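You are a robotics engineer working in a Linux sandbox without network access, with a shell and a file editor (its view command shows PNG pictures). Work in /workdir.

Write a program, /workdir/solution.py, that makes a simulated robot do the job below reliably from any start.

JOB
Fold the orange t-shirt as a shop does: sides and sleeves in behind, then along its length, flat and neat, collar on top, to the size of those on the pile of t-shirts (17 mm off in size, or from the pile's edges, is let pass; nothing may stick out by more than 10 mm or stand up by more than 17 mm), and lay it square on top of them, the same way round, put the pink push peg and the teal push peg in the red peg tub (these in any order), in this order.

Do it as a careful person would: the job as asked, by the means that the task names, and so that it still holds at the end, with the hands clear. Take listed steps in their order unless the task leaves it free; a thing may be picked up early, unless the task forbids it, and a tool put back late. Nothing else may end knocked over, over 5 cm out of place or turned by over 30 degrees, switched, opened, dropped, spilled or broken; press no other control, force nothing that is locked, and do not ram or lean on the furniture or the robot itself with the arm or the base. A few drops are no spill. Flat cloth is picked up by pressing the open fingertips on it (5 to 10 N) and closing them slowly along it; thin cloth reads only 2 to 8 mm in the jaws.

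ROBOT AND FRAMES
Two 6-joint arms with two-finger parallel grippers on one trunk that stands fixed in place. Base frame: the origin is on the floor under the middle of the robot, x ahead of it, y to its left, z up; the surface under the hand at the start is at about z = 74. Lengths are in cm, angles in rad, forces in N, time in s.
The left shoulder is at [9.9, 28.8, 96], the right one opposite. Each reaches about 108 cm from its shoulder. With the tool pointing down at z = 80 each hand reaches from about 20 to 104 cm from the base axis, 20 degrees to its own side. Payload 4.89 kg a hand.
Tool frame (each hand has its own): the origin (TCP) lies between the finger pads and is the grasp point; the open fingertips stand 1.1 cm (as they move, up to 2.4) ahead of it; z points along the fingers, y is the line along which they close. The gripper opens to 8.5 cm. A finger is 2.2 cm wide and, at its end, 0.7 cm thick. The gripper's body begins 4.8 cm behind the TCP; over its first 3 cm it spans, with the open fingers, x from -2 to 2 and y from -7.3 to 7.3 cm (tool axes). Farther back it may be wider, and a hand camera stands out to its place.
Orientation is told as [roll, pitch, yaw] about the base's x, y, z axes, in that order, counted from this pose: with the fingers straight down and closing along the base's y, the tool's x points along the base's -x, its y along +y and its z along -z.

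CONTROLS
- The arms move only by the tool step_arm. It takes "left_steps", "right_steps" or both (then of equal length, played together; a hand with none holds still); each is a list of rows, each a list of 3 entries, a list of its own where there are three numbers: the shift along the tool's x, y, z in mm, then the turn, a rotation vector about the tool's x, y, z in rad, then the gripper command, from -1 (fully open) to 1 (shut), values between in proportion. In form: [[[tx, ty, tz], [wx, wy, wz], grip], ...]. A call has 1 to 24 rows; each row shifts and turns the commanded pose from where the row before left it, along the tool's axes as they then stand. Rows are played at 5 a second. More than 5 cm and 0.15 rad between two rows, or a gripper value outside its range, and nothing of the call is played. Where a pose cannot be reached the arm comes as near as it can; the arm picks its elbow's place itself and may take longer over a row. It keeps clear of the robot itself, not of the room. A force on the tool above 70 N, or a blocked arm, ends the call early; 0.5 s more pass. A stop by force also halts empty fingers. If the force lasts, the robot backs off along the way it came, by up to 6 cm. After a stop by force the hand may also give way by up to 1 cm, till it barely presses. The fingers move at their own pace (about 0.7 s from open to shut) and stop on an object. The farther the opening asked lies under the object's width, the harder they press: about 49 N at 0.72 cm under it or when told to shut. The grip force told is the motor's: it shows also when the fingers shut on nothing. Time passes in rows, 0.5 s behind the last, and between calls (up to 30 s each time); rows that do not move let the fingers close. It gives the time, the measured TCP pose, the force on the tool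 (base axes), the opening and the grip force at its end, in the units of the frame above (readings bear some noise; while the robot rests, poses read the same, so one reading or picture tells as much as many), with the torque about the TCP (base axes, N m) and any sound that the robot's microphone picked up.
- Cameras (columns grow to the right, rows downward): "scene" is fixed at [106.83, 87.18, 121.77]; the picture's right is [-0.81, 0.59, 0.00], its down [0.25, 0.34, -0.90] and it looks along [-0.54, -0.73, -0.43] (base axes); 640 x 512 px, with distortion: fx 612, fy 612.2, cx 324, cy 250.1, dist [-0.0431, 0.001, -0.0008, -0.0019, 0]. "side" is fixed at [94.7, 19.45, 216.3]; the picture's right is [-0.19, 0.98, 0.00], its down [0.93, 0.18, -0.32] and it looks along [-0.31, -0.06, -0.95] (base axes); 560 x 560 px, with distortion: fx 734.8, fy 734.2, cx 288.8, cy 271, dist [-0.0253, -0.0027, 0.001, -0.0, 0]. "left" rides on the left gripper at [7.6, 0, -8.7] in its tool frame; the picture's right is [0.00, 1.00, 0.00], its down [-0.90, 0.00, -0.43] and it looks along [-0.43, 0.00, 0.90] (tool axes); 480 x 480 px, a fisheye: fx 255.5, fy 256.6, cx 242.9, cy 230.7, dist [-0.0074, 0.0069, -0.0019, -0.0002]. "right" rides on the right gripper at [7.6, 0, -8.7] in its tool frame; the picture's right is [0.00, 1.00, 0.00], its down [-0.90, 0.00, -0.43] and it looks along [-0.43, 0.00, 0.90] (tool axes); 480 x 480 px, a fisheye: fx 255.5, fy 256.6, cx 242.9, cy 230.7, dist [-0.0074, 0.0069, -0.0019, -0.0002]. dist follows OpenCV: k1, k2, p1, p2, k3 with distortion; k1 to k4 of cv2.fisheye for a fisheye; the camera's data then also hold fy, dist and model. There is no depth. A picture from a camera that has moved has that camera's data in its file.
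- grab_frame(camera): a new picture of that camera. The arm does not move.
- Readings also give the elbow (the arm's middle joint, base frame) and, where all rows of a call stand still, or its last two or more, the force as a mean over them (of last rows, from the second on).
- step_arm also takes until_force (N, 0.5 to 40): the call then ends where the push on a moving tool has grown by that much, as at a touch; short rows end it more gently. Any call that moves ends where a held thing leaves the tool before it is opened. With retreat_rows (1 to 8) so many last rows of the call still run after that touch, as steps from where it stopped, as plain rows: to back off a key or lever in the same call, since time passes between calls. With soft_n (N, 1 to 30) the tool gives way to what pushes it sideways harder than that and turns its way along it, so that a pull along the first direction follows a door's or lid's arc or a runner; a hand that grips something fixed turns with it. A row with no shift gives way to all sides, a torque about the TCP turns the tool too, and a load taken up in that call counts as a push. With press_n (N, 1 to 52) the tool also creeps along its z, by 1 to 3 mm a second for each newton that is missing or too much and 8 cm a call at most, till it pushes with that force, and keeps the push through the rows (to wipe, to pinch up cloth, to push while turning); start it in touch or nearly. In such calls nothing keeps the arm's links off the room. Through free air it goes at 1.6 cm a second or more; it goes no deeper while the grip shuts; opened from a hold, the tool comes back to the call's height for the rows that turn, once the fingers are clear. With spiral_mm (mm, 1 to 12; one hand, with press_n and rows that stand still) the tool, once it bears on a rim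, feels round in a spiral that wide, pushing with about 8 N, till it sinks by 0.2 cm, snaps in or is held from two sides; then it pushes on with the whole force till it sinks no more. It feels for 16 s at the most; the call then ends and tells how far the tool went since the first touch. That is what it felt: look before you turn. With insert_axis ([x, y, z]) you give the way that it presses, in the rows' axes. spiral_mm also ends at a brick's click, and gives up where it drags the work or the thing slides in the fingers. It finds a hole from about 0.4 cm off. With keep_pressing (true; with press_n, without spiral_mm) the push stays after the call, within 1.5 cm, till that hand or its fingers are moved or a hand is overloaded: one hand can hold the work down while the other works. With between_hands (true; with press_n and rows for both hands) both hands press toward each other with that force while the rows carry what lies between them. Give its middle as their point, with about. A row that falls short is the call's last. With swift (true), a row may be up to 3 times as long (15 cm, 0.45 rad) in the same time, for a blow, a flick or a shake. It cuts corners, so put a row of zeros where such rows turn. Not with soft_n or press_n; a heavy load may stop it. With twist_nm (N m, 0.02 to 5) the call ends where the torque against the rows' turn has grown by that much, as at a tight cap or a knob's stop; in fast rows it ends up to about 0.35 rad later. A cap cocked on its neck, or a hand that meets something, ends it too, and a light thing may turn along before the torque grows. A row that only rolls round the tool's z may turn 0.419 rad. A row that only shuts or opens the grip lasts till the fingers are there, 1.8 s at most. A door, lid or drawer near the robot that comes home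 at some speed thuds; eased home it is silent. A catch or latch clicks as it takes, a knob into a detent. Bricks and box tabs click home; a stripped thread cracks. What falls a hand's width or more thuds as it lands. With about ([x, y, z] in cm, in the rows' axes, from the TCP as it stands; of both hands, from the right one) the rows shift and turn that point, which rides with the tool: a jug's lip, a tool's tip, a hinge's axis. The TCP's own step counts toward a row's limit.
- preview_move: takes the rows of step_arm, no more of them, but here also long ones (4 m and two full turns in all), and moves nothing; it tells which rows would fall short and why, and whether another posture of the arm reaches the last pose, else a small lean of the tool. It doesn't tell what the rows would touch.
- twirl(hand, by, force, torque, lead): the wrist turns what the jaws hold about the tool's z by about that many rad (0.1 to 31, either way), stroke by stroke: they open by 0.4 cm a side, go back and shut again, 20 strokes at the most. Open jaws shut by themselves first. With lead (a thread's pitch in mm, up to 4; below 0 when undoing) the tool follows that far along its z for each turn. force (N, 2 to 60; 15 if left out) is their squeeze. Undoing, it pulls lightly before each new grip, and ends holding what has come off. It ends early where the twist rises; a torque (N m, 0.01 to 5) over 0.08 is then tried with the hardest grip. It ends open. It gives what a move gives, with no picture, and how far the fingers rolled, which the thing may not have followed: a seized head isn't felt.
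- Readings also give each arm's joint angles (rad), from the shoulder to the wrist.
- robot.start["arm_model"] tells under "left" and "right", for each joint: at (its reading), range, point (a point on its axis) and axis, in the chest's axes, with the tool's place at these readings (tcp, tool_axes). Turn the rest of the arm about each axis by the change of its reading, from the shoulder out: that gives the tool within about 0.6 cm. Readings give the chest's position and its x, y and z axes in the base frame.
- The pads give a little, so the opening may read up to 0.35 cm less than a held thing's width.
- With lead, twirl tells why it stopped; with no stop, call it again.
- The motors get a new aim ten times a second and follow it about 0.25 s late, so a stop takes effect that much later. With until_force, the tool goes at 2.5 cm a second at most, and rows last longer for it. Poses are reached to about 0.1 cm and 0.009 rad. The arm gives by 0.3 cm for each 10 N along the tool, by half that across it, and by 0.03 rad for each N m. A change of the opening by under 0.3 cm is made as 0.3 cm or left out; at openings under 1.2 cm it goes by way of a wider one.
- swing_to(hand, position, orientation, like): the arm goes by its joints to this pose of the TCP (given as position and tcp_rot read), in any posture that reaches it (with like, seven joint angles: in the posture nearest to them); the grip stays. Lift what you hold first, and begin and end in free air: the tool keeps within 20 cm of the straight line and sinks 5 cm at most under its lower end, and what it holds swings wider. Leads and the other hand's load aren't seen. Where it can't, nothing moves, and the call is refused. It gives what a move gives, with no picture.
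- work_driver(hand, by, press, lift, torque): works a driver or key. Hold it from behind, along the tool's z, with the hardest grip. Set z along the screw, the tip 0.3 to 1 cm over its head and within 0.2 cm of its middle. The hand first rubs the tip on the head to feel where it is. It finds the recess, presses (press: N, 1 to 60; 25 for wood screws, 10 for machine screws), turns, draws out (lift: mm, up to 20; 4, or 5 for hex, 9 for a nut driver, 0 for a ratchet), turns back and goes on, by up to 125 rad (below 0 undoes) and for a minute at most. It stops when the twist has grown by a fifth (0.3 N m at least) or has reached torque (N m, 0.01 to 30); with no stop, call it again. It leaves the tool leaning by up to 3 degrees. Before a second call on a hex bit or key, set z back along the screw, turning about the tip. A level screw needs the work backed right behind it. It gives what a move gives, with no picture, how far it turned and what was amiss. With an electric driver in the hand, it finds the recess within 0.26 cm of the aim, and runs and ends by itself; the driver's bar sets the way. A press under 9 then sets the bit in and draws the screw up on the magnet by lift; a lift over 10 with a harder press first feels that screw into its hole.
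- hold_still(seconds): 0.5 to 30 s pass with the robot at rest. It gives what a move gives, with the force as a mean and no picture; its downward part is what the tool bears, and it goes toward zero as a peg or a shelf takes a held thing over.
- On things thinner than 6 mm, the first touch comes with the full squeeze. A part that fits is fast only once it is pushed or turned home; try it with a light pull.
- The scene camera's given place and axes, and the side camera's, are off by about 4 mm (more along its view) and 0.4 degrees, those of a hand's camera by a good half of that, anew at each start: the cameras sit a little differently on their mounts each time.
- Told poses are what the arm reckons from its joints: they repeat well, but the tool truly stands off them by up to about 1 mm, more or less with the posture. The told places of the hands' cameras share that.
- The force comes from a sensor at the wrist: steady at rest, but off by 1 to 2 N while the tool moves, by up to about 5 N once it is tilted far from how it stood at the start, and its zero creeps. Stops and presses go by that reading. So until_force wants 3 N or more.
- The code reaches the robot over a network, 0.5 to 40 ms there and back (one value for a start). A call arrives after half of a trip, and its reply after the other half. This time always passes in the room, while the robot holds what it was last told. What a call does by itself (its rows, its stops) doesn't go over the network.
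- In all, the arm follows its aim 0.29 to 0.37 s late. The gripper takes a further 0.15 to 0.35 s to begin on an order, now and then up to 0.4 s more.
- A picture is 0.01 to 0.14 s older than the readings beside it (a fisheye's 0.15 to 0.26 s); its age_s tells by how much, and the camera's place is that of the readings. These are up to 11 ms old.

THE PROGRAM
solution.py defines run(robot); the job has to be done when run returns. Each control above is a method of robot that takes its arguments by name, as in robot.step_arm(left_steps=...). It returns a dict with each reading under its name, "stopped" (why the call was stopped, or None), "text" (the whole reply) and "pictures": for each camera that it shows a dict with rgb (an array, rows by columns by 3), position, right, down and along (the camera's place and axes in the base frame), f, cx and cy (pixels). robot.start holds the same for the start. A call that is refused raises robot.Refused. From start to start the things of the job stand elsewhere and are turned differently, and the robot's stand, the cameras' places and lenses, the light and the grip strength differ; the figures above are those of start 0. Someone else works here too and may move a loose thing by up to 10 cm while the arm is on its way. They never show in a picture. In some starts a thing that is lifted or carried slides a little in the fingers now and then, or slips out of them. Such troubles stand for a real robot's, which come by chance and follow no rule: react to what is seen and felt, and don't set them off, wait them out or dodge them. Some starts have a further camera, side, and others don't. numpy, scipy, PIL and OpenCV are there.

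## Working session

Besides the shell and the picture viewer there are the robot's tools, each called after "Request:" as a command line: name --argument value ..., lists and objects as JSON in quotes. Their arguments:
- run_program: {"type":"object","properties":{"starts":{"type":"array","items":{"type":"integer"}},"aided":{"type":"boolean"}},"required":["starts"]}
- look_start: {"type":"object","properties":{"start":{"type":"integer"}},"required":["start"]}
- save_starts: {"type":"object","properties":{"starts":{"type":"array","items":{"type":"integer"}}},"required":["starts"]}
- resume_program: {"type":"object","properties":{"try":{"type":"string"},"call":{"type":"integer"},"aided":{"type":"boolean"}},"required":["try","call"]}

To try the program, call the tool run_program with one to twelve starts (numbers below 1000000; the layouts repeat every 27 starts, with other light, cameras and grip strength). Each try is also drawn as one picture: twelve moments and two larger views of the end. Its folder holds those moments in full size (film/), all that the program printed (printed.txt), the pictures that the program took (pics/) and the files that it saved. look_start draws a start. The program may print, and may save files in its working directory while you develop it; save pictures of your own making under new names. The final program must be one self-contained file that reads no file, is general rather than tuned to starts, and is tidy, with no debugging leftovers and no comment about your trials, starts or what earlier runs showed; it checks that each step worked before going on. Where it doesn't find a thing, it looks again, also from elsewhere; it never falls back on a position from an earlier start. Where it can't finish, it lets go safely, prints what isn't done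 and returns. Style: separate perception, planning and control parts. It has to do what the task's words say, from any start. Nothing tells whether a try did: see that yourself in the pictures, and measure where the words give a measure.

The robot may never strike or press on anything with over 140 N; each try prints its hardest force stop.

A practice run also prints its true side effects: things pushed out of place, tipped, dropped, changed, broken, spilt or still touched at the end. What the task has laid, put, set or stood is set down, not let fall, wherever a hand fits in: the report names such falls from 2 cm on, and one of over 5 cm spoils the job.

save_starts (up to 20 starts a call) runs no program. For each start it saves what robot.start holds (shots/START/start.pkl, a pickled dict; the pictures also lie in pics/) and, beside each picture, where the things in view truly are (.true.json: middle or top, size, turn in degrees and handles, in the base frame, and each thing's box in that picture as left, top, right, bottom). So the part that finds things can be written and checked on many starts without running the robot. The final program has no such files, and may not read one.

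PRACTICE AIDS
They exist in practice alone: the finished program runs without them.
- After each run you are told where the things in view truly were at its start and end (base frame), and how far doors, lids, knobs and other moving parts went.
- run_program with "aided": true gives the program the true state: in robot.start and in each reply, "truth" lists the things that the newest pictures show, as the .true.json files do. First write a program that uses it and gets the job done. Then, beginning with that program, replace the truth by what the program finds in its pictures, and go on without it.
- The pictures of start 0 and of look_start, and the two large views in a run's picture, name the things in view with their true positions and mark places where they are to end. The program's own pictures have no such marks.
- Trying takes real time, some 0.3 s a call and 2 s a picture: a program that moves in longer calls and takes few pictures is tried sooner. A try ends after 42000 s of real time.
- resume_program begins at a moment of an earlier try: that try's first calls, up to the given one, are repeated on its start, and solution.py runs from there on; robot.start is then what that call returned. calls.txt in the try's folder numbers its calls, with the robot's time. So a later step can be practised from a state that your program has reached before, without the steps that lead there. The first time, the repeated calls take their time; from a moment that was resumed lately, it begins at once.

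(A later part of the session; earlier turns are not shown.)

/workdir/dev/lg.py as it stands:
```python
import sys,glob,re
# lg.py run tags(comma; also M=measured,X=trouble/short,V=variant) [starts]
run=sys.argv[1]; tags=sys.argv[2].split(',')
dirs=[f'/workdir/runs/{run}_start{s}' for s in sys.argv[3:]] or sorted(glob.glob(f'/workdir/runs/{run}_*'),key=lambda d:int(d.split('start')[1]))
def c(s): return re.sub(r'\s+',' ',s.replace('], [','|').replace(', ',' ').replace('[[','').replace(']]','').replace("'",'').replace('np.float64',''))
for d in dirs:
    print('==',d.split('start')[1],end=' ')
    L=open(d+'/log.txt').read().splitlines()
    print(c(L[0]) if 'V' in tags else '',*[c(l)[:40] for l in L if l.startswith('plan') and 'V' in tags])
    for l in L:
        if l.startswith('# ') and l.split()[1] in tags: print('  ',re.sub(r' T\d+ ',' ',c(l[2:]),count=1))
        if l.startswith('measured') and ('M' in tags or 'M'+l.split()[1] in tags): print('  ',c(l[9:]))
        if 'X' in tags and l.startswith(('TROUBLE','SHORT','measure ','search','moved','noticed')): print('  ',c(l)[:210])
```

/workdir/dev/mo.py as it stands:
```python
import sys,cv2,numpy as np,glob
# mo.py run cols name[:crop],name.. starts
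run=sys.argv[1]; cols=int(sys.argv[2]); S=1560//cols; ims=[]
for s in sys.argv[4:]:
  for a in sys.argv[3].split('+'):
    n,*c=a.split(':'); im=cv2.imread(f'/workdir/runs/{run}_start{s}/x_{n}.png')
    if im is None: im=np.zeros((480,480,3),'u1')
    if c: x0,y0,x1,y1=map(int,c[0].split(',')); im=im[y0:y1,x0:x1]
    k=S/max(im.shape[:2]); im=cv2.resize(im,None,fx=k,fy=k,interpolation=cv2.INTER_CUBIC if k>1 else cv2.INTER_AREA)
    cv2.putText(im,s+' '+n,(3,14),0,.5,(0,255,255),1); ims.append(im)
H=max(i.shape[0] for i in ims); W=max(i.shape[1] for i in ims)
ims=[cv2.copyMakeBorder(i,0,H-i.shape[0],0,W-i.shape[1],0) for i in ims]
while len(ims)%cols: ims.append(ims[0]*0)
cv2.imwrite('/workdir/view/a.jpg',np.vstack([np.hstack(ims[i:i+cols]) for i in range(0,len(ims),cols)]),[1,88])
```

View /workdir/view/b.jpg

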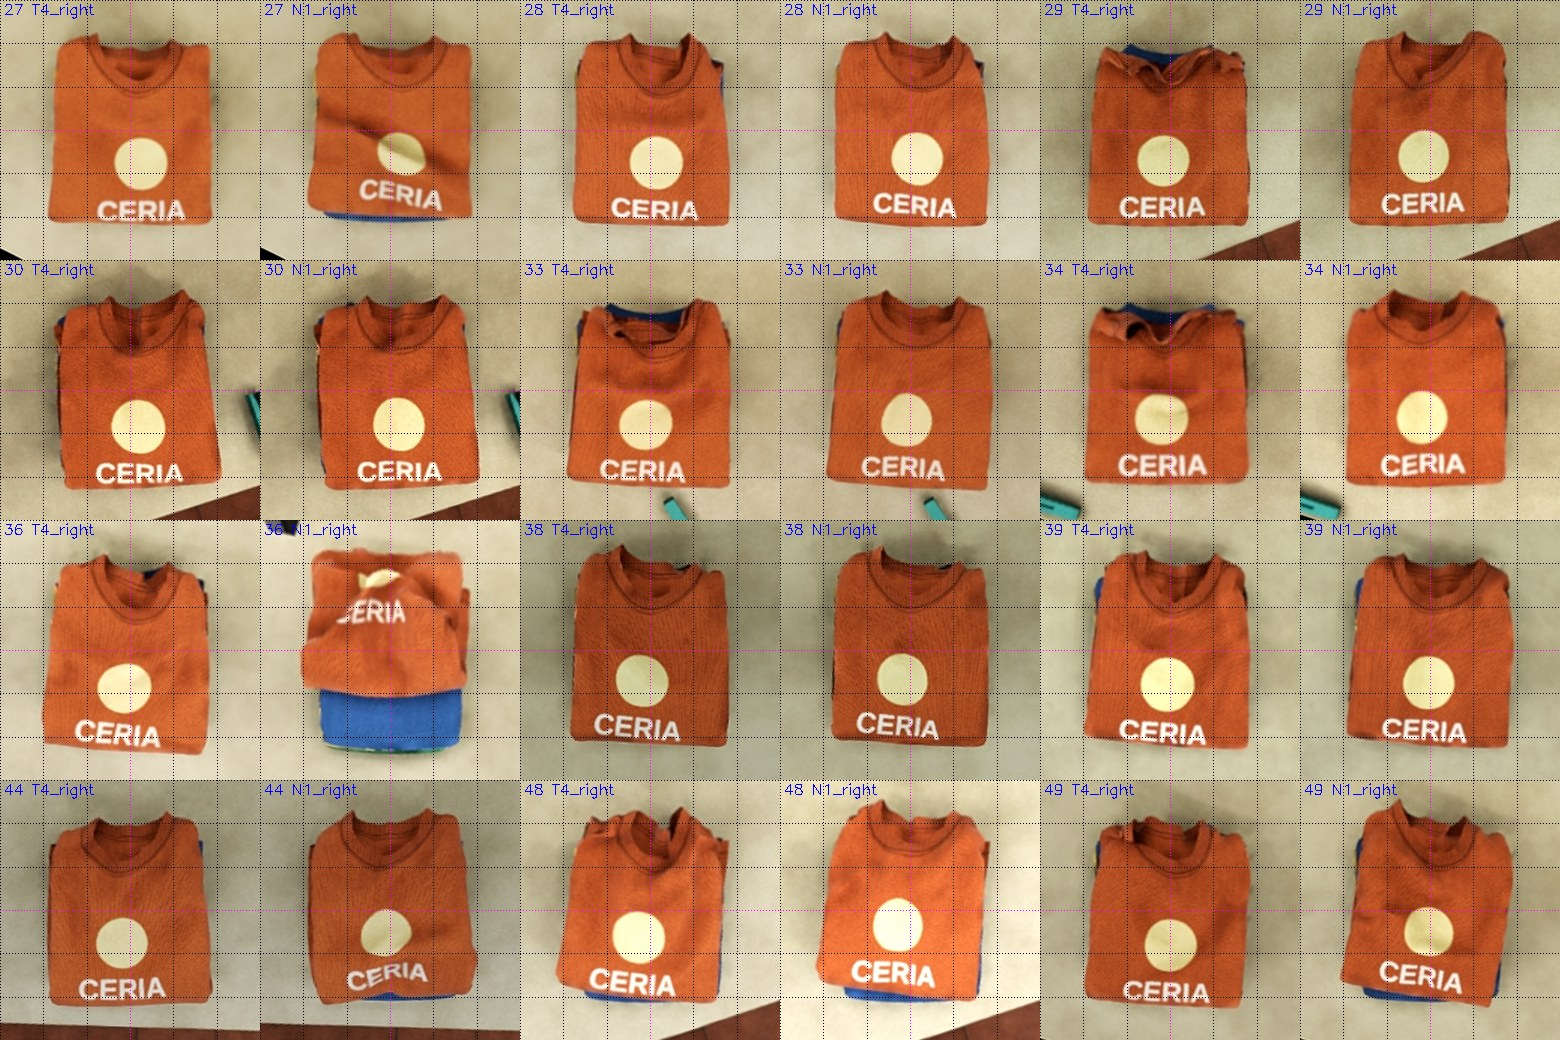

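```bash
cd /workdir; for s in 36 27 44 28; do echo == $s; awk '/^measured T4/{p=1} /^# N1/{p=0} p' runs/019_start$s/log.txt | grep '^t=' | sed -E 's/ g[0-9-]+//g; s/, /,/g' | cut -c1-175; done
```

```text
== 36
t=207.8  | l [67.35,-25.97,92.52] [-0.003,-0.44,-1.363] F[-0.2,-0.4,-0.6] w8.32 | r [70.16,-40.26,92.5] [0.002,-0.197,1.773] F[1.0,0.8,-0.3] w8.52
t=209.5  | l [67.36,-26.09,82.68] [-0.004,-0.443,-1.372] F[0.8,-0.4,3.5] w8.32 | r [70.2,-40.25,82.5] [-0.007,-0.201,1.775] F[0.2,0.8,2.9] w8.52
t=211.1  | l [67.36,-26.24,82.52] [-0.002,-0.442,-1.372] F[-1.0,2.1,8.4] w8.40 | r [70.19,-40.15,82.13] [-0.007,-0.199,1.773] F[0.5,-0.6,7.9] w8.56
t=213.2  | l [76.47,-24.33,82.52] [-0.007,-0.447,-1.243] F[-1.7,-0.5,9.3] w8.40 | r [79.57,-38.36,82.1] [0.004,-0.204,1.772] F[0.6,0.3,3.3] w8.52
t=214.8  | l [76.51,-24.34,82.48] [-0.01,-0.448,-1.243] F[-2.6,0.0,10.3] w8.40 | r [79.53,-38.31,81.89] [0.007,-0.203,1.771] F[0.3,-1.2,9.8] w8.56
t=216.0  | l [76.47,-24.2,91.81] [0.012,-0.431,-1.201] F[0.3,-0.1,-0.8] w8.32 | r [79.48,-38.3,91.94] [-0.002,-0.201,1.771] F[0.6,0.3,-0.7] w8.52
t=220.7  | l [51.61,53.81,104.52] [0.004,-0.002,0.005] F[0.1,-0.2,-0.2] w8.32 | r [68.86,-33.43,92.3] [0.002,0.0,1.77] F[0.6,0.2,-0.2] w8.52
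t=222.5  | l [51.64,53.8,104.53] [0.004,-0.002,0.005] F[-0.4,-0.1,-0.1] w8.32 | r [68.8,-33.49,82.3] [0.0,0.0,1.77] F[0.4,0.4,1.7] w8.52
t=224.1  | l [51.63,53.81,104.54] [0.004,-0.002,0.005] F[-0.2,0.2,-0.2] w8.32 | r [68.87,-33.45,81.91] [-0.014,0.004,1.771] F[1.6,0.3,7.8] w8.56
t=225.9  | l [51.61,53.83,104.54] [0.004,-0.002,0.005] F[-0.3,0.1,-0.2] w8.32 | r [78.11,-31.56,82.07] [0.016,0.0,1.772] F[-1.8,0.0,7.0] w8.56
t=227.6  | l [51.59,53.83,104.55] [0.004,-0.002,0.005] F[-0.2,0.3,-0.2] w8.32 | r [78.12,-31.51,82.02] [0.018,0.002,1.772] F[-1.7,-1.6,9.7] w8.60
t=228.8  | l [51.63,53.82,104.54] [0.004,-0.002,0.005] F[-0.4,0.1,-0.2] w8.32 | r [78.0,-31.58,91.86] [-0.005,-0.005,1.771] F[0.4,0.4,-1.1] w8.52
t=229.9  | l [52.0,53.98,104.45] [-0.002,0.006,-0.005] F[-0.3,-0.1,-0.4] w8.32 | r [78.04,-31.55,91.88] [-0.005,-0.005,1.771] F[0.1,0.1,-0.7] w8.52
t=233.5  | l [52.0,53.99,104.45] [-0.002,0.006,-0.004] F[-0.1,0.3,-0.5] w8.32 | r [79.47,-32.46,108.33] [-0.005,-0.004,0.003] F[0.4,0.3,-0.9] w8.52
== 27
t=141.5  | l [65.43,-36.26,92.53] [-0.007,-0.426,-0.918] F[0.1,0.8,1.4] w8.51 | r [73.16,-48.5,92.4] [0.0,-0.201,2.115] F[-0.4,0.2,0.1] w8.48
t=143.2  | l [65.67,-36.07,82.64] [0.002,-0.466,-0.923] F[-0.3,1.5,4.3] w8.51 | r [73.21,-48.54,82.49] [0.0,-0.201,2.115] F[-1.1,0.3,1.8] w8.51
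t=144.9  | l [65.75,-36.27,82.39] [-0.003,-0.466,-0.92] F[-1.3,1.1,8.1] w8.57 | r [73.13,-48.49,82.16] [0.0,-0.195,2.116] F[-0.7,-0.9,9.1] w8.57
t=146.8  | l [73.68,-31.29,82.58] [-0.001,-0.433,-0.826] F[-2.7,0.6,8.2] w8.57 | r [81.33,-43.56,82.1] [0.004,-0.201,2.109] F[-1.4,-0.3,5.5] w8.51
t=148.4  | l [73.68,-31.29,82.53] [-0.007,-0.433,-0.826] F[-2.7,0.8,9.1] w8.57 | r [81.34,-43.49,82.03] [0.009,-0.197,2.108] F[-1.3,-2.5,9.6] w8.57
t=149.7  | l [73.75,-31.28,91.98] [0.016,-0.468,-0.827] F[-0.9,0.9,1.1] w8.51 | r [81.3,-43.72,92.0] [-0.009,-0.209,2.11] F[-0.5,-0.2,-1.0] w8.48
t=154.6  | l [51.75,53.87,104.26] [-0.004,0.005,0.003] F[-0.1,-0.2,-0.1] w8.51 | r [69.64,-42.54,92.27] [-0.003,-0.002,2.115] F[-0.3,-0.5,-0.2] w8.48
t=156.2  | l [51.78,53.88,104.28] [-0.002,0.005,0.003] F[0.3,-0.4,0.1] w8.51 | r [69.52,-42.58,82.3] [0.003,0.002,2.117] F[0.3,-0.5,2.5] w8.51
t=157.9  | l [51.76,53.89,104.28] [-0.002,0.005,0.003] F[0.1,0.0,-0.1] w8.51 | r [69.6,-42.58,82.06] [-0.002,0.003,2.118] F[0.2,-0.1,8.5] w8.57
t=159.8  | l [51.74,53.94,104.3] [-0.002,0.005,0.003] F[0.1,-0.5,-0.1] w8.51 | r [77.63,-37.62,82.28] [0.021,0.006,2.107] F[-3.7,-2.2,11.5] w8.57
t=161.5  | l [51.75,53.92,104.3] [-0.002,0.005,0.003] F[-0.1,-0.6,-0.3] w8.51 | r [77.62,-37.63,82.3] [0.021,0.006,2.107] F[-2.9,-1.4,10.2] w8.57
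t=162.7  | l [51.78,53.9,104.29] [-0.002,0.005,0.003] F[-0.3,-0.6,-0.2] w8.51 | r [77.7,-37.72,91.84] [-0.012,-0.005,2.115] F[-0.5,-0.8,-0.6] w8.48
t=163.8  | l [52.01,53.96,104.41] [0.003,-0.002,0.004] F[0.1,0.1,-0.2] w8.51 | r [77.71,-37.73,91.83] [-0.012,-0.007,2.115] F[-0.6,-0.7,-0.7] w8.48
t=167.9  | l [52.0,53.96,104.41] [0.003,-0.002,0.004] F[0.2,0.3,0.3] w8.51 | r [79.61,-40.03,108.5] [-0.003,-0.005,0.003] F[0.0,0.0,-0.2] w8.48
== 44
t=184.1  | l [67.19,-23.37,92.62] [0.0,-0.437,-1.539] F[-0.3,-0.1,-0.4] w8.32 | r [67.42,-37.89,92.44] [-0.002,-0.199,1.602] F[-0.8,-0.1,0.8] w8.51
t=185.8  | l [67.0,-23.38,82.57] [0.007,-0.443,-1.541] F[0.6,-1.6,2.5] w8.32 | r [67.35,-37.82,82.52] [-0.002,-0.199,1.602] F[-0.7,0.0,4.1] w8.51
t=187.5  | l [67.0,-23.52,82.38] [0.009,-0.443,-1.541] F[-0.4,1.4,9.3] w8.40 | r [67.34,-37.8,82.3] [-0.002,-0.197,1.602] F[-1.0,-0.9,8.7] w8.55
t=189.4  | l [76.32,-23.17,82.32] [-0.01,-0.447,-1.409] F[-1.7,-0.2,6.8] w8.36 | r [76.94,-37.48,82.65] [0.019,-0.202,1.606] F[-5.7,-0.3,14.0] w8.55
t=191.2  | l [76.35,-23.21,82.24] [-0.017,-0.447,-1.409] F[-1.9,1.2,9.6] w8.40 | r [76.95,-37.57,82.75] [0.016,-0.204,1.606] F[-4.8,0.0,10.7] w8.55
t=192.5  | l [76.23,-23.2,91.91] [0.007,-0.436,-1.367] F[0.1,-0.9,-0.9] w8.32 | r [76.85,-37.61,92.05] [-0.012,-0.203,1.602] F[-1.3,-0.2,1.0] w8.51
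t=197.2  | l [51.66,53.8,104.57] [0.002,-0.004,0.005] F[-0.6,-1.1,0.1] w8.32 | r [67.14,-30.89,92.25] [0.0,0.0,1.606] F[0.0,0.4,-0.3] w8.51
t=198.9  | l [51.67,53.8,104.59] [0.003,-0.004,0.005] F[-0.3,-1.0,0.0] w8.32 | r [67.17,-30.89,82.3] [0.0,0.0,1.606] F[-0.1,-0.1,2.8] w8.51
t=200.6  | l [51.67,53.8,104.59] [0.002,-0.004,0.005] F[-0.2,-1.2,-0.2] w8.32 | r [67.16,-30.9,81.99] [-0.01,0.0,1.606] F[1.2,-0.3,7.8] w8.55
t=202.6  | l [51.65,53.81,104.59] [0.002,-0.005,0.005] F[-0.4,-1.3,-0.6] w8.32 | r [76.72,-30.63,82.26] [0.023,0.0,1.597] F[-4.0,-0.1,9.8] w8.55
t=204.3  | l [51.65,53.81,104.6] [0.002,-0.005,0.005] F[-0.3,-1.0,-0.3] w8.32 | r [76.72,-30.62,82.24] [0.024,0.0,1.597] F[-4.0,0.0,10.3] w8.51
t=205.6  | l [51.67,53.79,104.59] [0.003,-0.004,0.005] F[-0.6,-1.0,-0.8] w8.32 | r [76.6,-30.55,91.84] [-0.014,0.002,1.604] F[-1.1,-0.7,0.3] w8.51
t=206.7  | l [51.98,54.02,104.36] [-0.002,0.0,-0.002] F[-0.4,-1.3,-1.0] w8.32 | r [76.63,-30.55,91.86] [-0.014,0.002,1.604] F[-0.4,-0.3,0.2] w8.51
t=210.0  | l [51.98,54.03,104.36] [-0.002,0.0,-0.002] F[-0.5,-1.2,-0.7] w8.32 | r [77.95,-30.78,108.45] [0.0,-0.002,-0.002] F[0.0,-0.1,-0.6] w8.51
== 28
t=148.2  | l [74.45,-19.45,92.13] [-0.004,-0.461,-1.442] F[0.7,0.8,0.1] w8.50 | r [76.05,-33.95,92.48] [0.003,-0.199,1.67] F[-0.1,0.2,0.5] w8.50
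t=149.8  | l [74.7,-19.5,82.5] [0.005,-0.442,-1.464] F[0.3,0.4,1.7] w8.50 | r [76.21,-33.93,82.49] [-0.004,-0.202,1.672] F[-0.4,0.5,3.5] w8.50
t=151.5  | l [74.8,-19.7,82.21] [0.009,-0.44,-1.464] F[-0.2,3.8,8.6] w8.54 | r [76.13,-33.85,82.2] [-0.002,-0.201,1.67] F[-1.2,-0.9,8.3] w8.54
t=153.3  | l [83.82,-18.78,82.38] [-0.012,-0.451,-1.216] F[-1.5,0.8,7.5] w8.54 | r [85.71,-32.88,82.13] [0.005,-0.201,1.679] F[-2.1,0.3,3.8] w8.50
t=154.9  | l [83.82,-18.81,82.33] [-0.016,-0.45,-1.217] F[-1.3,2.0,9.2] w8.54 | r [85.65,-32.9,82.0] [0.011,-0.199,1.679] F[-2.1,-0.8,9.4] w8.54
t=156.2  | l [83.87,-18.57,92.01] [0.012,-0.497,-1.169] F[1.0,0.6,1.4] w8.50 | r [85.59,-32.91,92.02] [-0.009,-0.204,1.672] F[-1.3,0.2,-0.3] w8.50
t=160.6  | l [52.03,54.01,104.34] [-0.001,-0.002,0.001] F[-0.6,0.3,-0.4] w8.50 | r [75.37,-27.09,92.29] [0.0,0.001,1.683] F[0.0,0.1,-0.2] w8.50
t=162.3  | l [52.07,54.01,104.36] [0.0,0.0,0.001] F[-0.7,0.5,-0.4] w8.50 | r [75.49,-27.02,82.3] [-0.002,0.003,1.674] F[-0.9,0.1,3.4] w8.54
t=163.9  | l [52.06,54.01,104.36] [0.0,0.0,0.001] F[-0.7,0.4,-0.6] w8.50 | r [75.55,-27.04,82.02] [-0.012,0.004,1.674] F[0.3,0.4,8.9] w8.62
t=165.8  | l [52.07,54.02,104.36] [0.0,0.0,0.001] F[-0.1,0.8,-0.3] w8.50 | r [84.85,-26.11,82.02] [0.022,0.0,1.676] F[-2.3,-1.0,8.3] w8.50
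t=167.4  | l [52.05,54.01,104.37] [0.0,0.0,0.001] F[-0.4,0.9,-0.2] w8.50 | r [84.83,-26.12,81.97] [0.026,0.002,1.676] F[-1.9,-0.4,9.8] w8.54
t=168.6  | l [52.08,54.0,104.36] [0.0,0.0,0.001] F[-0.6,0.8,-0.8] w8.50 | r [84.84,-26.08,91.85] [-0.012,-0.005,1.669] F[-0.5,0.0,0.0] w8.50
t=169.7  | l [52.02,54.06,104.44] [0.0,0.0,0.001] F[0.2,0.2,-0.1] w8.50 | r [84.86,-26.06,91.86] [-0.012,-0.005,1.669] F[-0.3,0.2,-0.3] w8.50
t=173.1  | l [52.03,54.05,104.43] [0.0,0.0,0.001] F[-0.2,0.3,0.2] w8.50 | r [86.17,-26.49,108.38] [0.0,-0.006,0.002] F[-0.3,0.0,-0.3] w8.50
```

```bash
cd /workdir; python3 dev/mo.py 019 4 T3_scene:200,100,560,380+T3_right+T3_left+T4_scene:200,100,560,380 29 34 28 48
```

```text
(no output)
```

View /workdir/view/a.jpg

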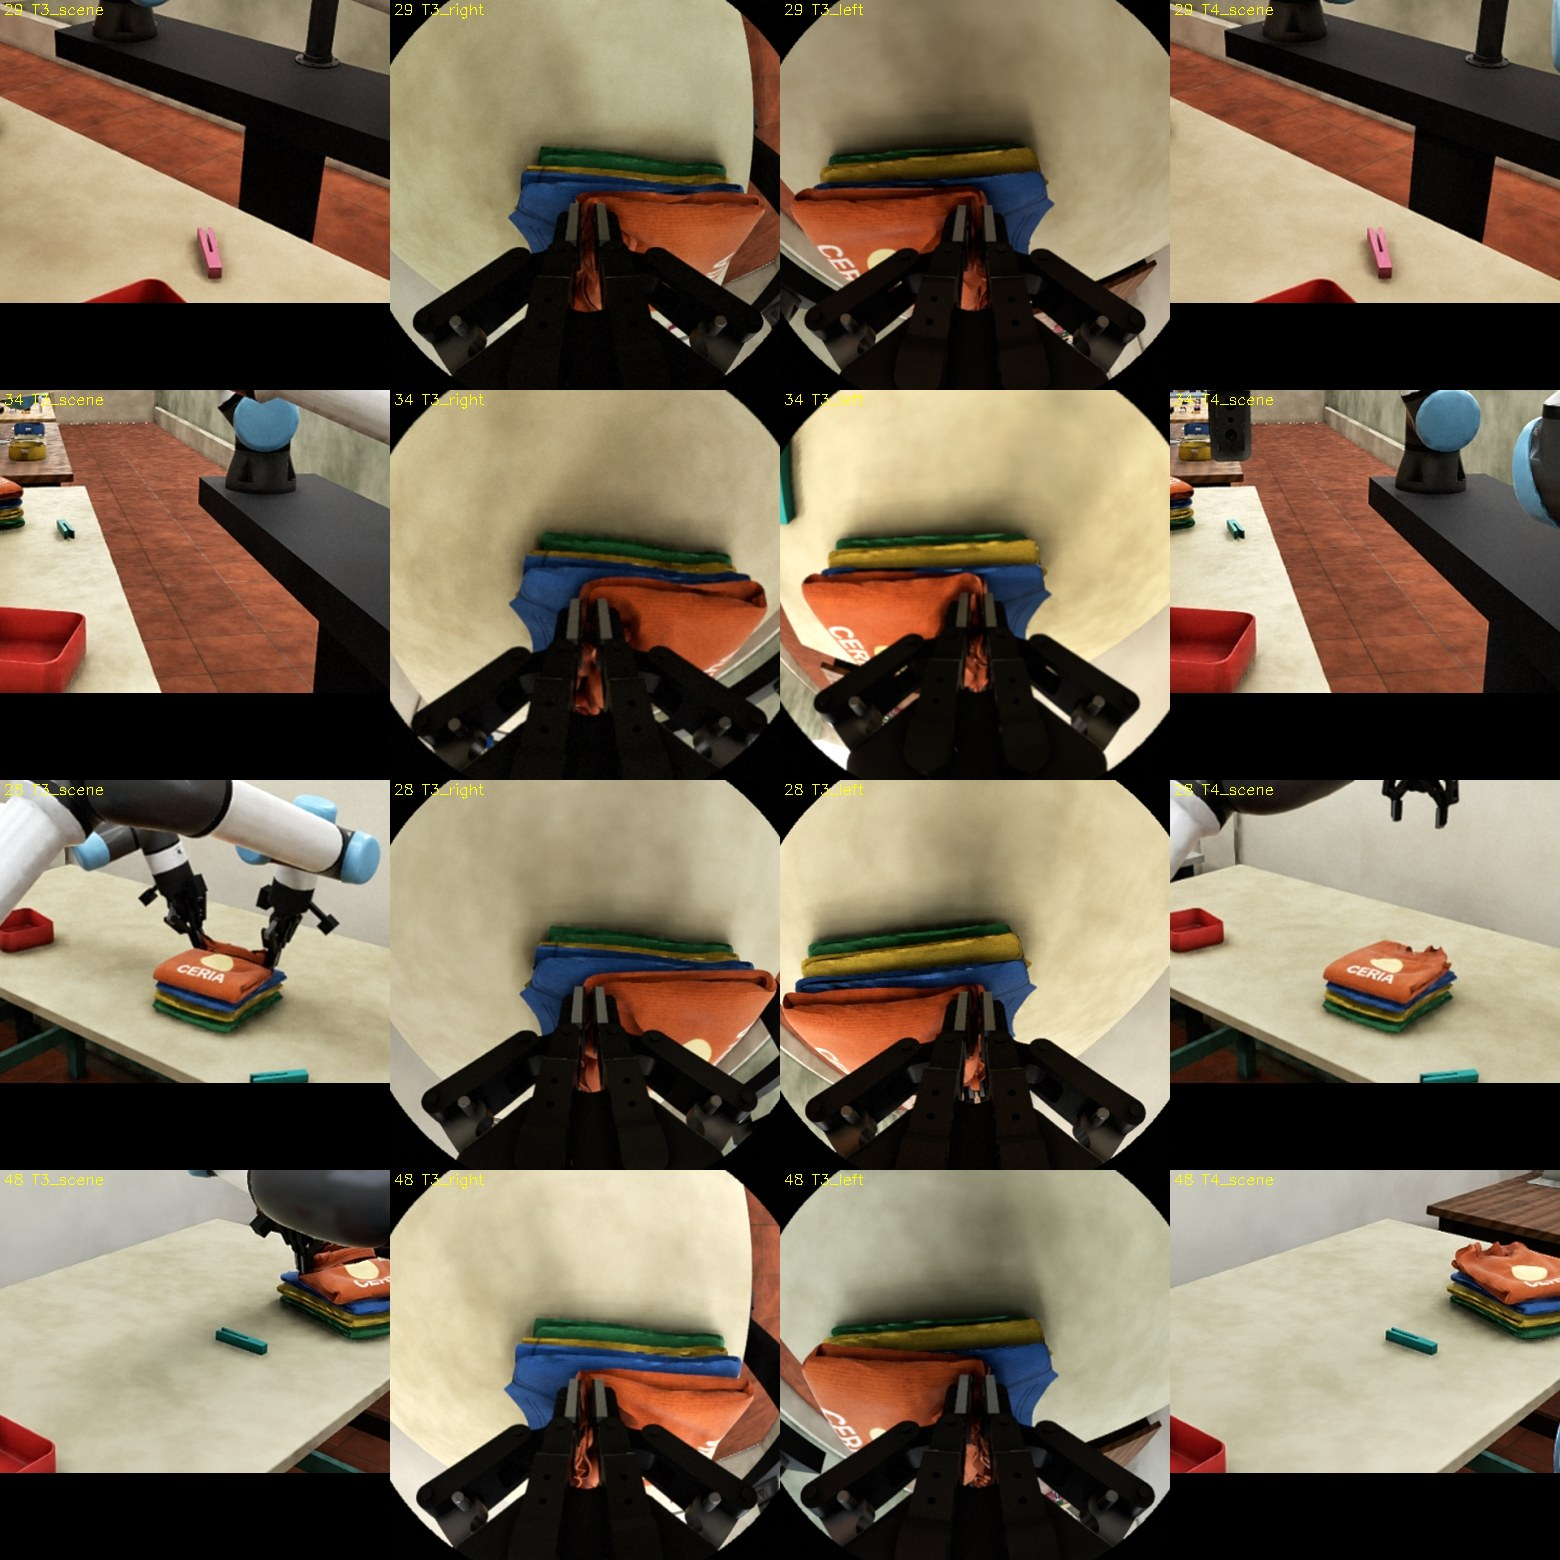

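```bash
cd /workdir; ls runs/019_start29 | grep -v '^x_' ; ls runs/019_start29/pics | tail -8; ls runs/006*/ runs/006*/pics | head -30; grep -h '^# T4' runs/014*/log.txt | cut -c1-30; ls -ld --time-style=full-iso runs/019_start{29,44,36} runs/018* runs/014*; tail -3 runs/019_start29/calls.txt | cut -c1-200; python3 dev/lg.py 019 N1,S1,S2 | cut -c1-220
```

```text
calls.txt
film
film.png
log.txt
pics
printed.txt
solution.py
221_left.json
221_left.png
226_left.json
226_left.png
232_left.json
232_left.png
233_left.json
233_left.png
runs/006_start25/:
calls.txt
film
film.png
pics
printed.txt
solution.py

runs/006_start25/pics:
000_left.json
000_left.png
000_right.json
000_right.png
000_scene.json
000_scene.png
000_side.json
000_side.png
015_scene.json
015_scene.png
016_side.json
016_side.png
drwxr-xr-x 4 agent agent 4096 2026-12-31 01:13:05.448622277 +0000 runs/014_start5
drwxr-xr-x 4 agent agent 4096 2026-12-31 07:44:58.237614007 +0000 runs/018_start5
drwxr-xr-x 4 agent agent 4096 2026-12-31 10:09:31.089979814 +0000 runs/019_start29
drwxr-xr-x 4 agent agent 4096 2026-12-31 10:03:03.361963460 +0000 runs/019_start36
drwxr-xr-x 4 agent agent 4096 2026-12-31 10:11:44.333985434 +0000 runs/019_start44
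206 286.6 s grab_frame
207 286.7 s grab_frame
208 289.4 s step_arm
== 27 
   N1 own 7.9 2.7 1.1|8.2 -0.3 1.5|3.3 5.8 1.6|0.8 -5.1 1.0 cor 9.9 -9.3 1.0|9.6 7.9 1.1|-8.5 8.9 2.2|-9.8 -9.2 2.3 neck [9.7 -0.6 0.4] mid [-0.5 -0.2 1.3] top 4.4 0.26
   N1 own 7.9 2.7 1.1|8.2 -0.3 1.5|3.3 5.8 1.6|0.8 -5.1 1.0 cor 9.9 -9.3 1.0|9.6 7.9 1.1|-8.5 8.9 2.2|-9.8 -9.2 2.3 neck [9.7 -0.6 0.4] mid [-0.5 -0.2 1.3] top 4.4 0.26
   S1 own 7.8 2.8 1.0|8.1 -0.1 1.4|3.2 5.8 1.7|0.7 -5.1 0.9 cor 9.7 -9.2 0.8|10.0 7.7 1.9|-9.0 9.1 1.9|-10.1 -9.3 1.8 neck [9.6 -0.4 0.3] mid [-0.7 -0.1 1.2] top 3.6 0.27
   S1 own 7.8 2.8 1.0|8.1 -0.1 1.4|3.2 5.8 1.7|0.7 -5.1 0.9 cor 9.7 -9.2 0.8|10.0 7.7 1.9|-9.0 9.1 1.9|-10.1 -9.3 1.8 neck [9.6 -0.4 0.3] mid [-0.7 -0.1 1.2] top 3.6 0.27
== 28 
   N1 own 8.1 1.1 0.8|7.2 -0.9 1.1|1.1 4.8 1.3|1.4 -5.5 1.4 cor 9.9 -7.0 0.5|10.0 7.3 1.0|-10.2 8.7 0.7|-10.9 -8.8 0.5 neck [9.8 -2.4 0.3] mid [-1.3 -0.1 1.2] top 3.0 0.26
   N1 own 8.1 1.1 0.8|7.2 -0.9 1.1|1.1 4.8 1.3|1.4 -5.5 1.4 cor 9.9 -7.0 0.5|10.0 7.3 1.0|-10.2 8.7 0.7|-10.9 -8.8 0.5 neck [9.8 -2.4 0.3] mid [-1.3 -0.1 1.2] top 3.0 0.26
== 29 
   N1 own 8.6 1.7 0.9|7.7 -5.4 1.1|3.3 5.0 1.0|3.4 -5.5 2.6 cor 10.4 8.1 0.8|-9.8 9.7 1.4|-10.0 -8.4 0.7|10.7 -7.7 1.4 neck [10.8 -0.7 0.5] mid [-0.3 0.2 1.2] top 3.3 0.27
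   N1 own 8.6 1.7 0.9|7.7 -5.4 1.1|3.3 5.0 1.0|3.4 -5.5 2.6 cor 10.4 8.1 0.8|-9.8 9.7 1.4|-10.0 -8.4 0.7|10.7 -7.7 1.4 neck [10.8 -0.7 0.5] mid [-0.3 0.2 1.2] top 3.3 0.27
== 30 
   N1 own 8.3 2.4 0.6|8.4 -2.3 1.6|-0.1 4.8 0.9|1.8 -6.3 1.5 cor 7.5 9.0 1.1|-11.3 7.3 1.2|-10.4 -10.1 0.7|11.5 -6.0 0.4 neck [9.9 -1.5 1.8] mid [-1.4 -0.5 1.2] top 3.0 0.26
   N1 own 8.3 2.4 0.6|8.4 -2.3 1.6|-0.1 4.8 0.9|1.8 -6.3 1.5 cor 7.5 9.0 1.1|-11.3 7.3 1.2|-10.4 -10.1 0.7|11.5 -6.0 0.4 neck [9.9 -1.5 1.8] mid [-1.4 -0.5 1.2] top 3.0 0.26
   S1 own 8.3 2.3 0.5|8.5 -2.4 1.4|0.2 4.9 0.9|1.8 -6.3 1.5 cor 7.9 8.9 1.2|-10.1 8.2 1.4|-10.4 -9.7 0.8|11.4 -6.6 0.2 neck [10.1 -1.8 1.4] mid [-1.2 -0.4 1.2] top 2.9 0.26
   S1 own 8.3 2.3 0.5|8.5 -2.4 1.4|0.2 4.9 0.9|1.8 -6.3 1.5 cor 7.9 8.9 1.2|-10.1 8.2 1.4|-10.4 -9.7 0.8|11.4 -6.6 0.2 neck [10.1 -1.8 1.4] mid [-1.2 -0.4 1.2] top 2.9 0.26
   S2 own 8.3 2.3 0.5|8.5 -2.4 1.3|0.2 4.9 0.9|1.7 -6.2 1.4 cor 8.0 8.9 1.2|-10.1 8.3 1.3|-10.6 -9.3 0.7|11.2 -6.9 0.3 neck [10.2 -1.9 1.2] mid [-1.3 -0.3 1.2] top 3.0 0.26
   S2 own 8.3 2.3 0.5|8.5 -2.4 1.3|0.2 4.9 0.9|1.7 -6.2 1.4 cor 8.0 8.9 1.2|-10.1 8.3 1.3|-10.6 -9.3 0.7|11.2 -6.9 0.3 neck [10.2 -1.9 1.2] mid [-1.3 -0.3 1.2] top 3.0 0.26
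== 33 
   N1 own 8.5 1.8 1.6|7.3 -3.2 1.4|-0.3 4.2 1.4|1.1 -6.0 1.5 cor 9.9 -8.4 1.2|9.5 7.9 1.0|-9.8 9.8 1.1|-11.4 -8.5 1.5 neck [10.0 -1.6 0.5] mid [-1.1 -0.3 1.2] top 3.6 0.27
   N1 own 8.5 1.8 1.6|7.3 -3.2 1.4|-0.3 4.2 1.4|1.1 -6.0 1.5 cor 9.9 -8.4 1.2|9.5 7.9 1.0|-9.8 9.8 1.1|-11.4 -8.5 1.5 neck [10.0 -1.6 0.5] mid [-1.1 -0.3 1.2] top 3.6 0.27
== 34 
   N1 own 8.3 3.5 1.5|7.4 -3.1 0.9|1.3 4.7 1.8|2.7 -4.9 1.5 cor 9.9 -7.6 1.1|9.7 8.0 0.7|-10.0 9.6 1.4|-10.3 -8.4 0.8 neck [10.5 -0.6 0.5] mid [-0.6 0.3 1.2] top 3.8 0.27
   N1 own 8.3 3.5 1.5|7.4 -3.1 0.9|1.3 4.7 1.8|2.7 -4.9 1.5 cor 9.9 -7.6 1.1|9.7 8.0 0.7|-10.0 9.6 1.4|-10.3 -8.4 0.8 neck [10.5 -0.6 0.5] mid [-0.6 0.3 1.2] top 3.8 0.27
== 36 
   N1 own 9.3 1.8 0.3|7.6 -6.3 1.2|4.0 4.4 2.0|6.5 -5.1 1.8 cor 12.5 -7.7 -1.2|13.8 6.9 -2.4|-4.2 9.8 2.5|-3.9 -8.3 1.6 neck [12.9 -1.1 -3.3] mid [3.4 0.6 1.5] top 7.3 0.23
   N1 own 9.3 1.8 0.3|7.6 -6.3 1.2|4.0 4.4 2.0|6.5 -5.1 1.8 cor 12.5 -7.7 -1.2|13.8 6.9 -2.4|-4.2 9.8 2.5|-3.9 -8.3 1.6 neck [12.9 -1.1 -3.3] mid [3.4 0.6 1.5] top 7.3 0.23
   N1 own 9.3 1.8 0.3|7.6 -6.3 1.2|4.0 4.4 2.0|6.5 -5.1 1.8 cor 12.5 -7.7 -1.2|13.8 6.9 -2.4|-4.2 9.8 2.5|-3.9 -8.3 1.6 neck [12.9 -1.1 -3.3] mid [3.4 0.6 1.5] top 7.3 0.23
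== 38 
   N1 own 8.7 0.8 0.8|7.0 -4.4 0.8|-0.4 4.3 1.5|2.7 -6.2 2.1 cor 10.3 7.9 0.4|-10.3 8.9 1.7|-10.9 -8.3 0.7|8.7 -8.1 1.5 neck [10.0 -0.8 0.3] mid [-0.9 0.2 1.2] top 3.0 0.26
   N1 own 8.7 0.8 0.8|7.0 -4.4 0.8|-0.4 4.3 1.5|2.7 -6.2 2.1 cor 10.3 7.9 0.4|-10.3 8.9 1.7|-10.9 -8.3 0.7|8.7 -8.1 1.5 neck [10.0 -0.8 0.3] mid [-0.9 0.2 1.2] top 3.0 0.26
== 39 
   N1 own 8.2 0.9 1.0|8.3 -3.2 0.9|1.7 4.6 1.3|0.7 -6.0 1.6 cor 8.8 -8.4 0.2|9.4 7.8 0.9|-9.5 9.8 0.8|-11.1 -8.5 0.5 neck [9.9 -1.3 0.6] mid [-1.0 -0.0 1.1] top 3.1 0.27
   N1 own 8.2 0.9 1.0|8.3 -3.2 0.9|1.7 4.6 1.3|0.7 -6.0 1.6 cor 8.8 -8.4 0.2|9.4 7.8 0.9|-9.5 9.8 0.8|-11.1 -8.5 0.5 neck [9.9 -1.3 0.6] mid [-1.0 -0.0 1.1] top 3.1 0.27
   S1 own 8.3 1.2 1.3|8.5 -2.7 0.9|1.6 4.7 1.2|0.9 -6.0 1.8 cor 9.5 -8.1 1.8|9.4 8.0 0.8|-9.6 9.9 0.8|-10.9 -8.7 0.5 neck [10.0 -0.7 0.4] mid [-0.9 0.0 1.1] top 3.2 0.27
   S1 own 8.3 1.2 1.3|8.5 -2.7 0.9|1.6 4.7 1.2|0.9 -6.0 1.8 cor 9.5 -8.1 1.8|9.4 8.0 0.8|-9.6 9.9 0.8|-10.9 -8.7 0.5 neck [10.0 -0.7 0.4] mid [-0.9 0.0 1.1] top 3.2 0.27
== 44 
   N1 own 7.4 2.4 0.7|6.4 -2.2 0.9|0.5 3.7 1.5|2.6 -6.3 1.7 cor 11.0 -7.9 1.3|9.4 8.2 0.2|-10.5 7.7 1.2|-8.7 -9.8 1.1 neck [10.8 0.1 0.8] mid [-0.7 -0.2 1.3] top 4.6 0.27
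   N1 own 7.4 2.4 0.7|6.4 -2.2 0.9|0.5 3.7 1.5|2.6 -6.3 1.7 cor 11.0 -7.9 1.3|9.4 8.2 0.2|-10.5 7.7 1.2|-8.7 -9.8 1.1 neck [10.8 0.1 0.8] mid [-0.7 -0.2 1.3] top 4.6 0.27
   S1 own 7.2 2.1 0.7|6.1 -2.4 0.9|0.4 3.5 1.5|2.1 -6.6 1.6 cor 9.9 -9.1 1.7|9.3 7.9 0.4|-10.6 7.8 0.9|-9.0 -9.9 0.8 neck [10.3 -0.7 0.3] mid [-1.0 -0.4 1.2] top 3.6 0.27
   S1 own 7.2 2.1 0.7|6.1 -2.4 0.9|0.4 3.5 1.5|2.1 -6.6 1.6 cor 9.9 -9.1 1.7|9.3 7.9 0.4|-10.6 7.8 0.9|-9.0 -9.9 0.8 neck [10.3 -0.7 0.3] mid [-1.0 -0.4 1.2] top 3.6 0.27
== 48 
   N1 own 9.8 1.8 1.2|8.8 -2.3 1.0|2.0 3.8 1.3|2.6 -5.0 1.9 cor 10.9 6.9 1.5|-7.5 10.7 1.6|-10.4 -7.3 0.7|10.9 -7.0 1.1 neck [10.9 -0.5 1.0] mid [0.2 0.6 1.2] top 3.4 0.26
   N1 own 9.8 1.8 1.2|8.8 -2.3 1.0|2.0 3.8 1.3|2.6 -5.0 1.9 cor 10.9 6.9 1.5|-7.5 10.7 1.6|-10.4 -7.3 0.7|10.9 -7.0 1.1 neck [10.9 -0.5 1.0] mid [0.2 0.6 1.2] top 3.4 0.26
   S1 own 9.0 2.2 1.1|8.6 -2.3 1.1|1.3 3.7 1.4|2.4 -5.2 1.8 cor 9.0 7.7 0.8|-9.1 9.7 1.2|-10.3 -8.0 0.3|8.1 -9.3 1.0 neck [10.4 -0.3 0.8] mid [-0.5 0.1 1.2] top 3.1 0.26
   S1 own 9.0 2.2 1.1|8.6 -2.3 1.1|1.3 3.7 1.4|2.4 -5.2 1.8 cor 9.0 7.7 0.8|-9.1 9.7 1.2|-10.3 -8.0 0.3|8.1 -9.3 1.0 neck [10.4 -0.3 0.8] mid [-0.5 0.1 1.2] top 3.1 0.26
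   S2 own 8.8 2.3 1.1|8.6 -2.3 1.2|0.9 3.4 1.4|2.3 -5.4 1.9 cor 8.6 7.8 0.8|-9.7 9.0 1.2|-10.1 -8.4 1.3|9.6 -7.9 1.3 neck [10.2 -0.3 0.8] mid [-0.7 -0.2 1.2] top 3.1 0.25
   S2 own 8.8 2.3 1.1|8.6 -2.3 1.2|0.9 3.4 1.4|2.3 -5.4 1.9 cor 8.6 7.8 0.8|-9.7 9.0 1.2|-10.1 -8.4 1.3|9.6 -7.9 1.3 neck [10.2 -0.3 0.8] mid [-0.7 -0.2 1.2] top 3.1 0.25
== 49 
   N1 own 9.1 1.1 0.9|7.9 -2.1 1.2|4.8 5.3 2.2|0.7 -4.8 1.2 cor 8.7 -8.7 0.1|11.1 6.8 1.3|-7.9 10.3 1.1|-11.0 -6.7 1.7 neck [10.8 -0.5 0.3] mid [-0.2 0.5 1.3] top 3.6 0.26
   N1 own 9.1 1.1 0.9|7.9 -2.1 1.2|4.8 5.3 2.2|0.7 -4.8 1.2 cor 8.7 -8.7 0.1|11.1 6.8 1.3|-7.9 10.3 1.1|-11.0 -6.7 1.7 neck [10.8 -0.5 0.3] mid [-0.2 0.5 1.3] top 3.6 0.26
   S1 own 9.1 1.2 0.9|7.6 -1.5 1.2|4.1 5.7 2.1|0.7 -4.7 1.2 cor 9.1 -8.0 0.1|10.0 8.1 1.9|-8.6 10.0 1.1|-10.8 -7.3 1.5 neck [10.5 0.3 0.4] mid [-0.6 0.5 1.3] top 3.5 0.25
   S1 own 9.1 1.2 0.9|7.6 -1.5 1.2|4.1 5.7 2.1|0.7 -4.7 1.2 cor 9.1 -8.0 0.1|10.0 8.1 1.9|-8.6 10.0 1.1|-10.8 -7.3 1.5 neck [10.5 0.3 0.4] mid [-0.6 0.5 1.3] top 3.5 0.25
   S2 own 8.9 1.4 0.9|7.5 -1.3 1.3|3.9 5.8 2.0|0.7 -4.7 1.2 cor 9.2 -7.9 0.1|9.3 8.7 1.5|-8.9 9.9 1.1|-10.7 -7.4 1.5 neck [10.4 0.9 0.4] mid [-0.7 0.5 1.3] top 3.4 0.25
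   S2 own 8.9 1.4 0.9|7.5 -1.3 1.3|3.9 5.8 2.0|0.7 -4.7 1.2 cor 9.2 -7.9 0.1|9.3 8.7 1.5|-8.9 9.9 1.1|-10.7 -7.4 1.5 neck [10.4 0.9 0.4] mid [-0.7 0.5 1.3] top 3.4 0.25
```

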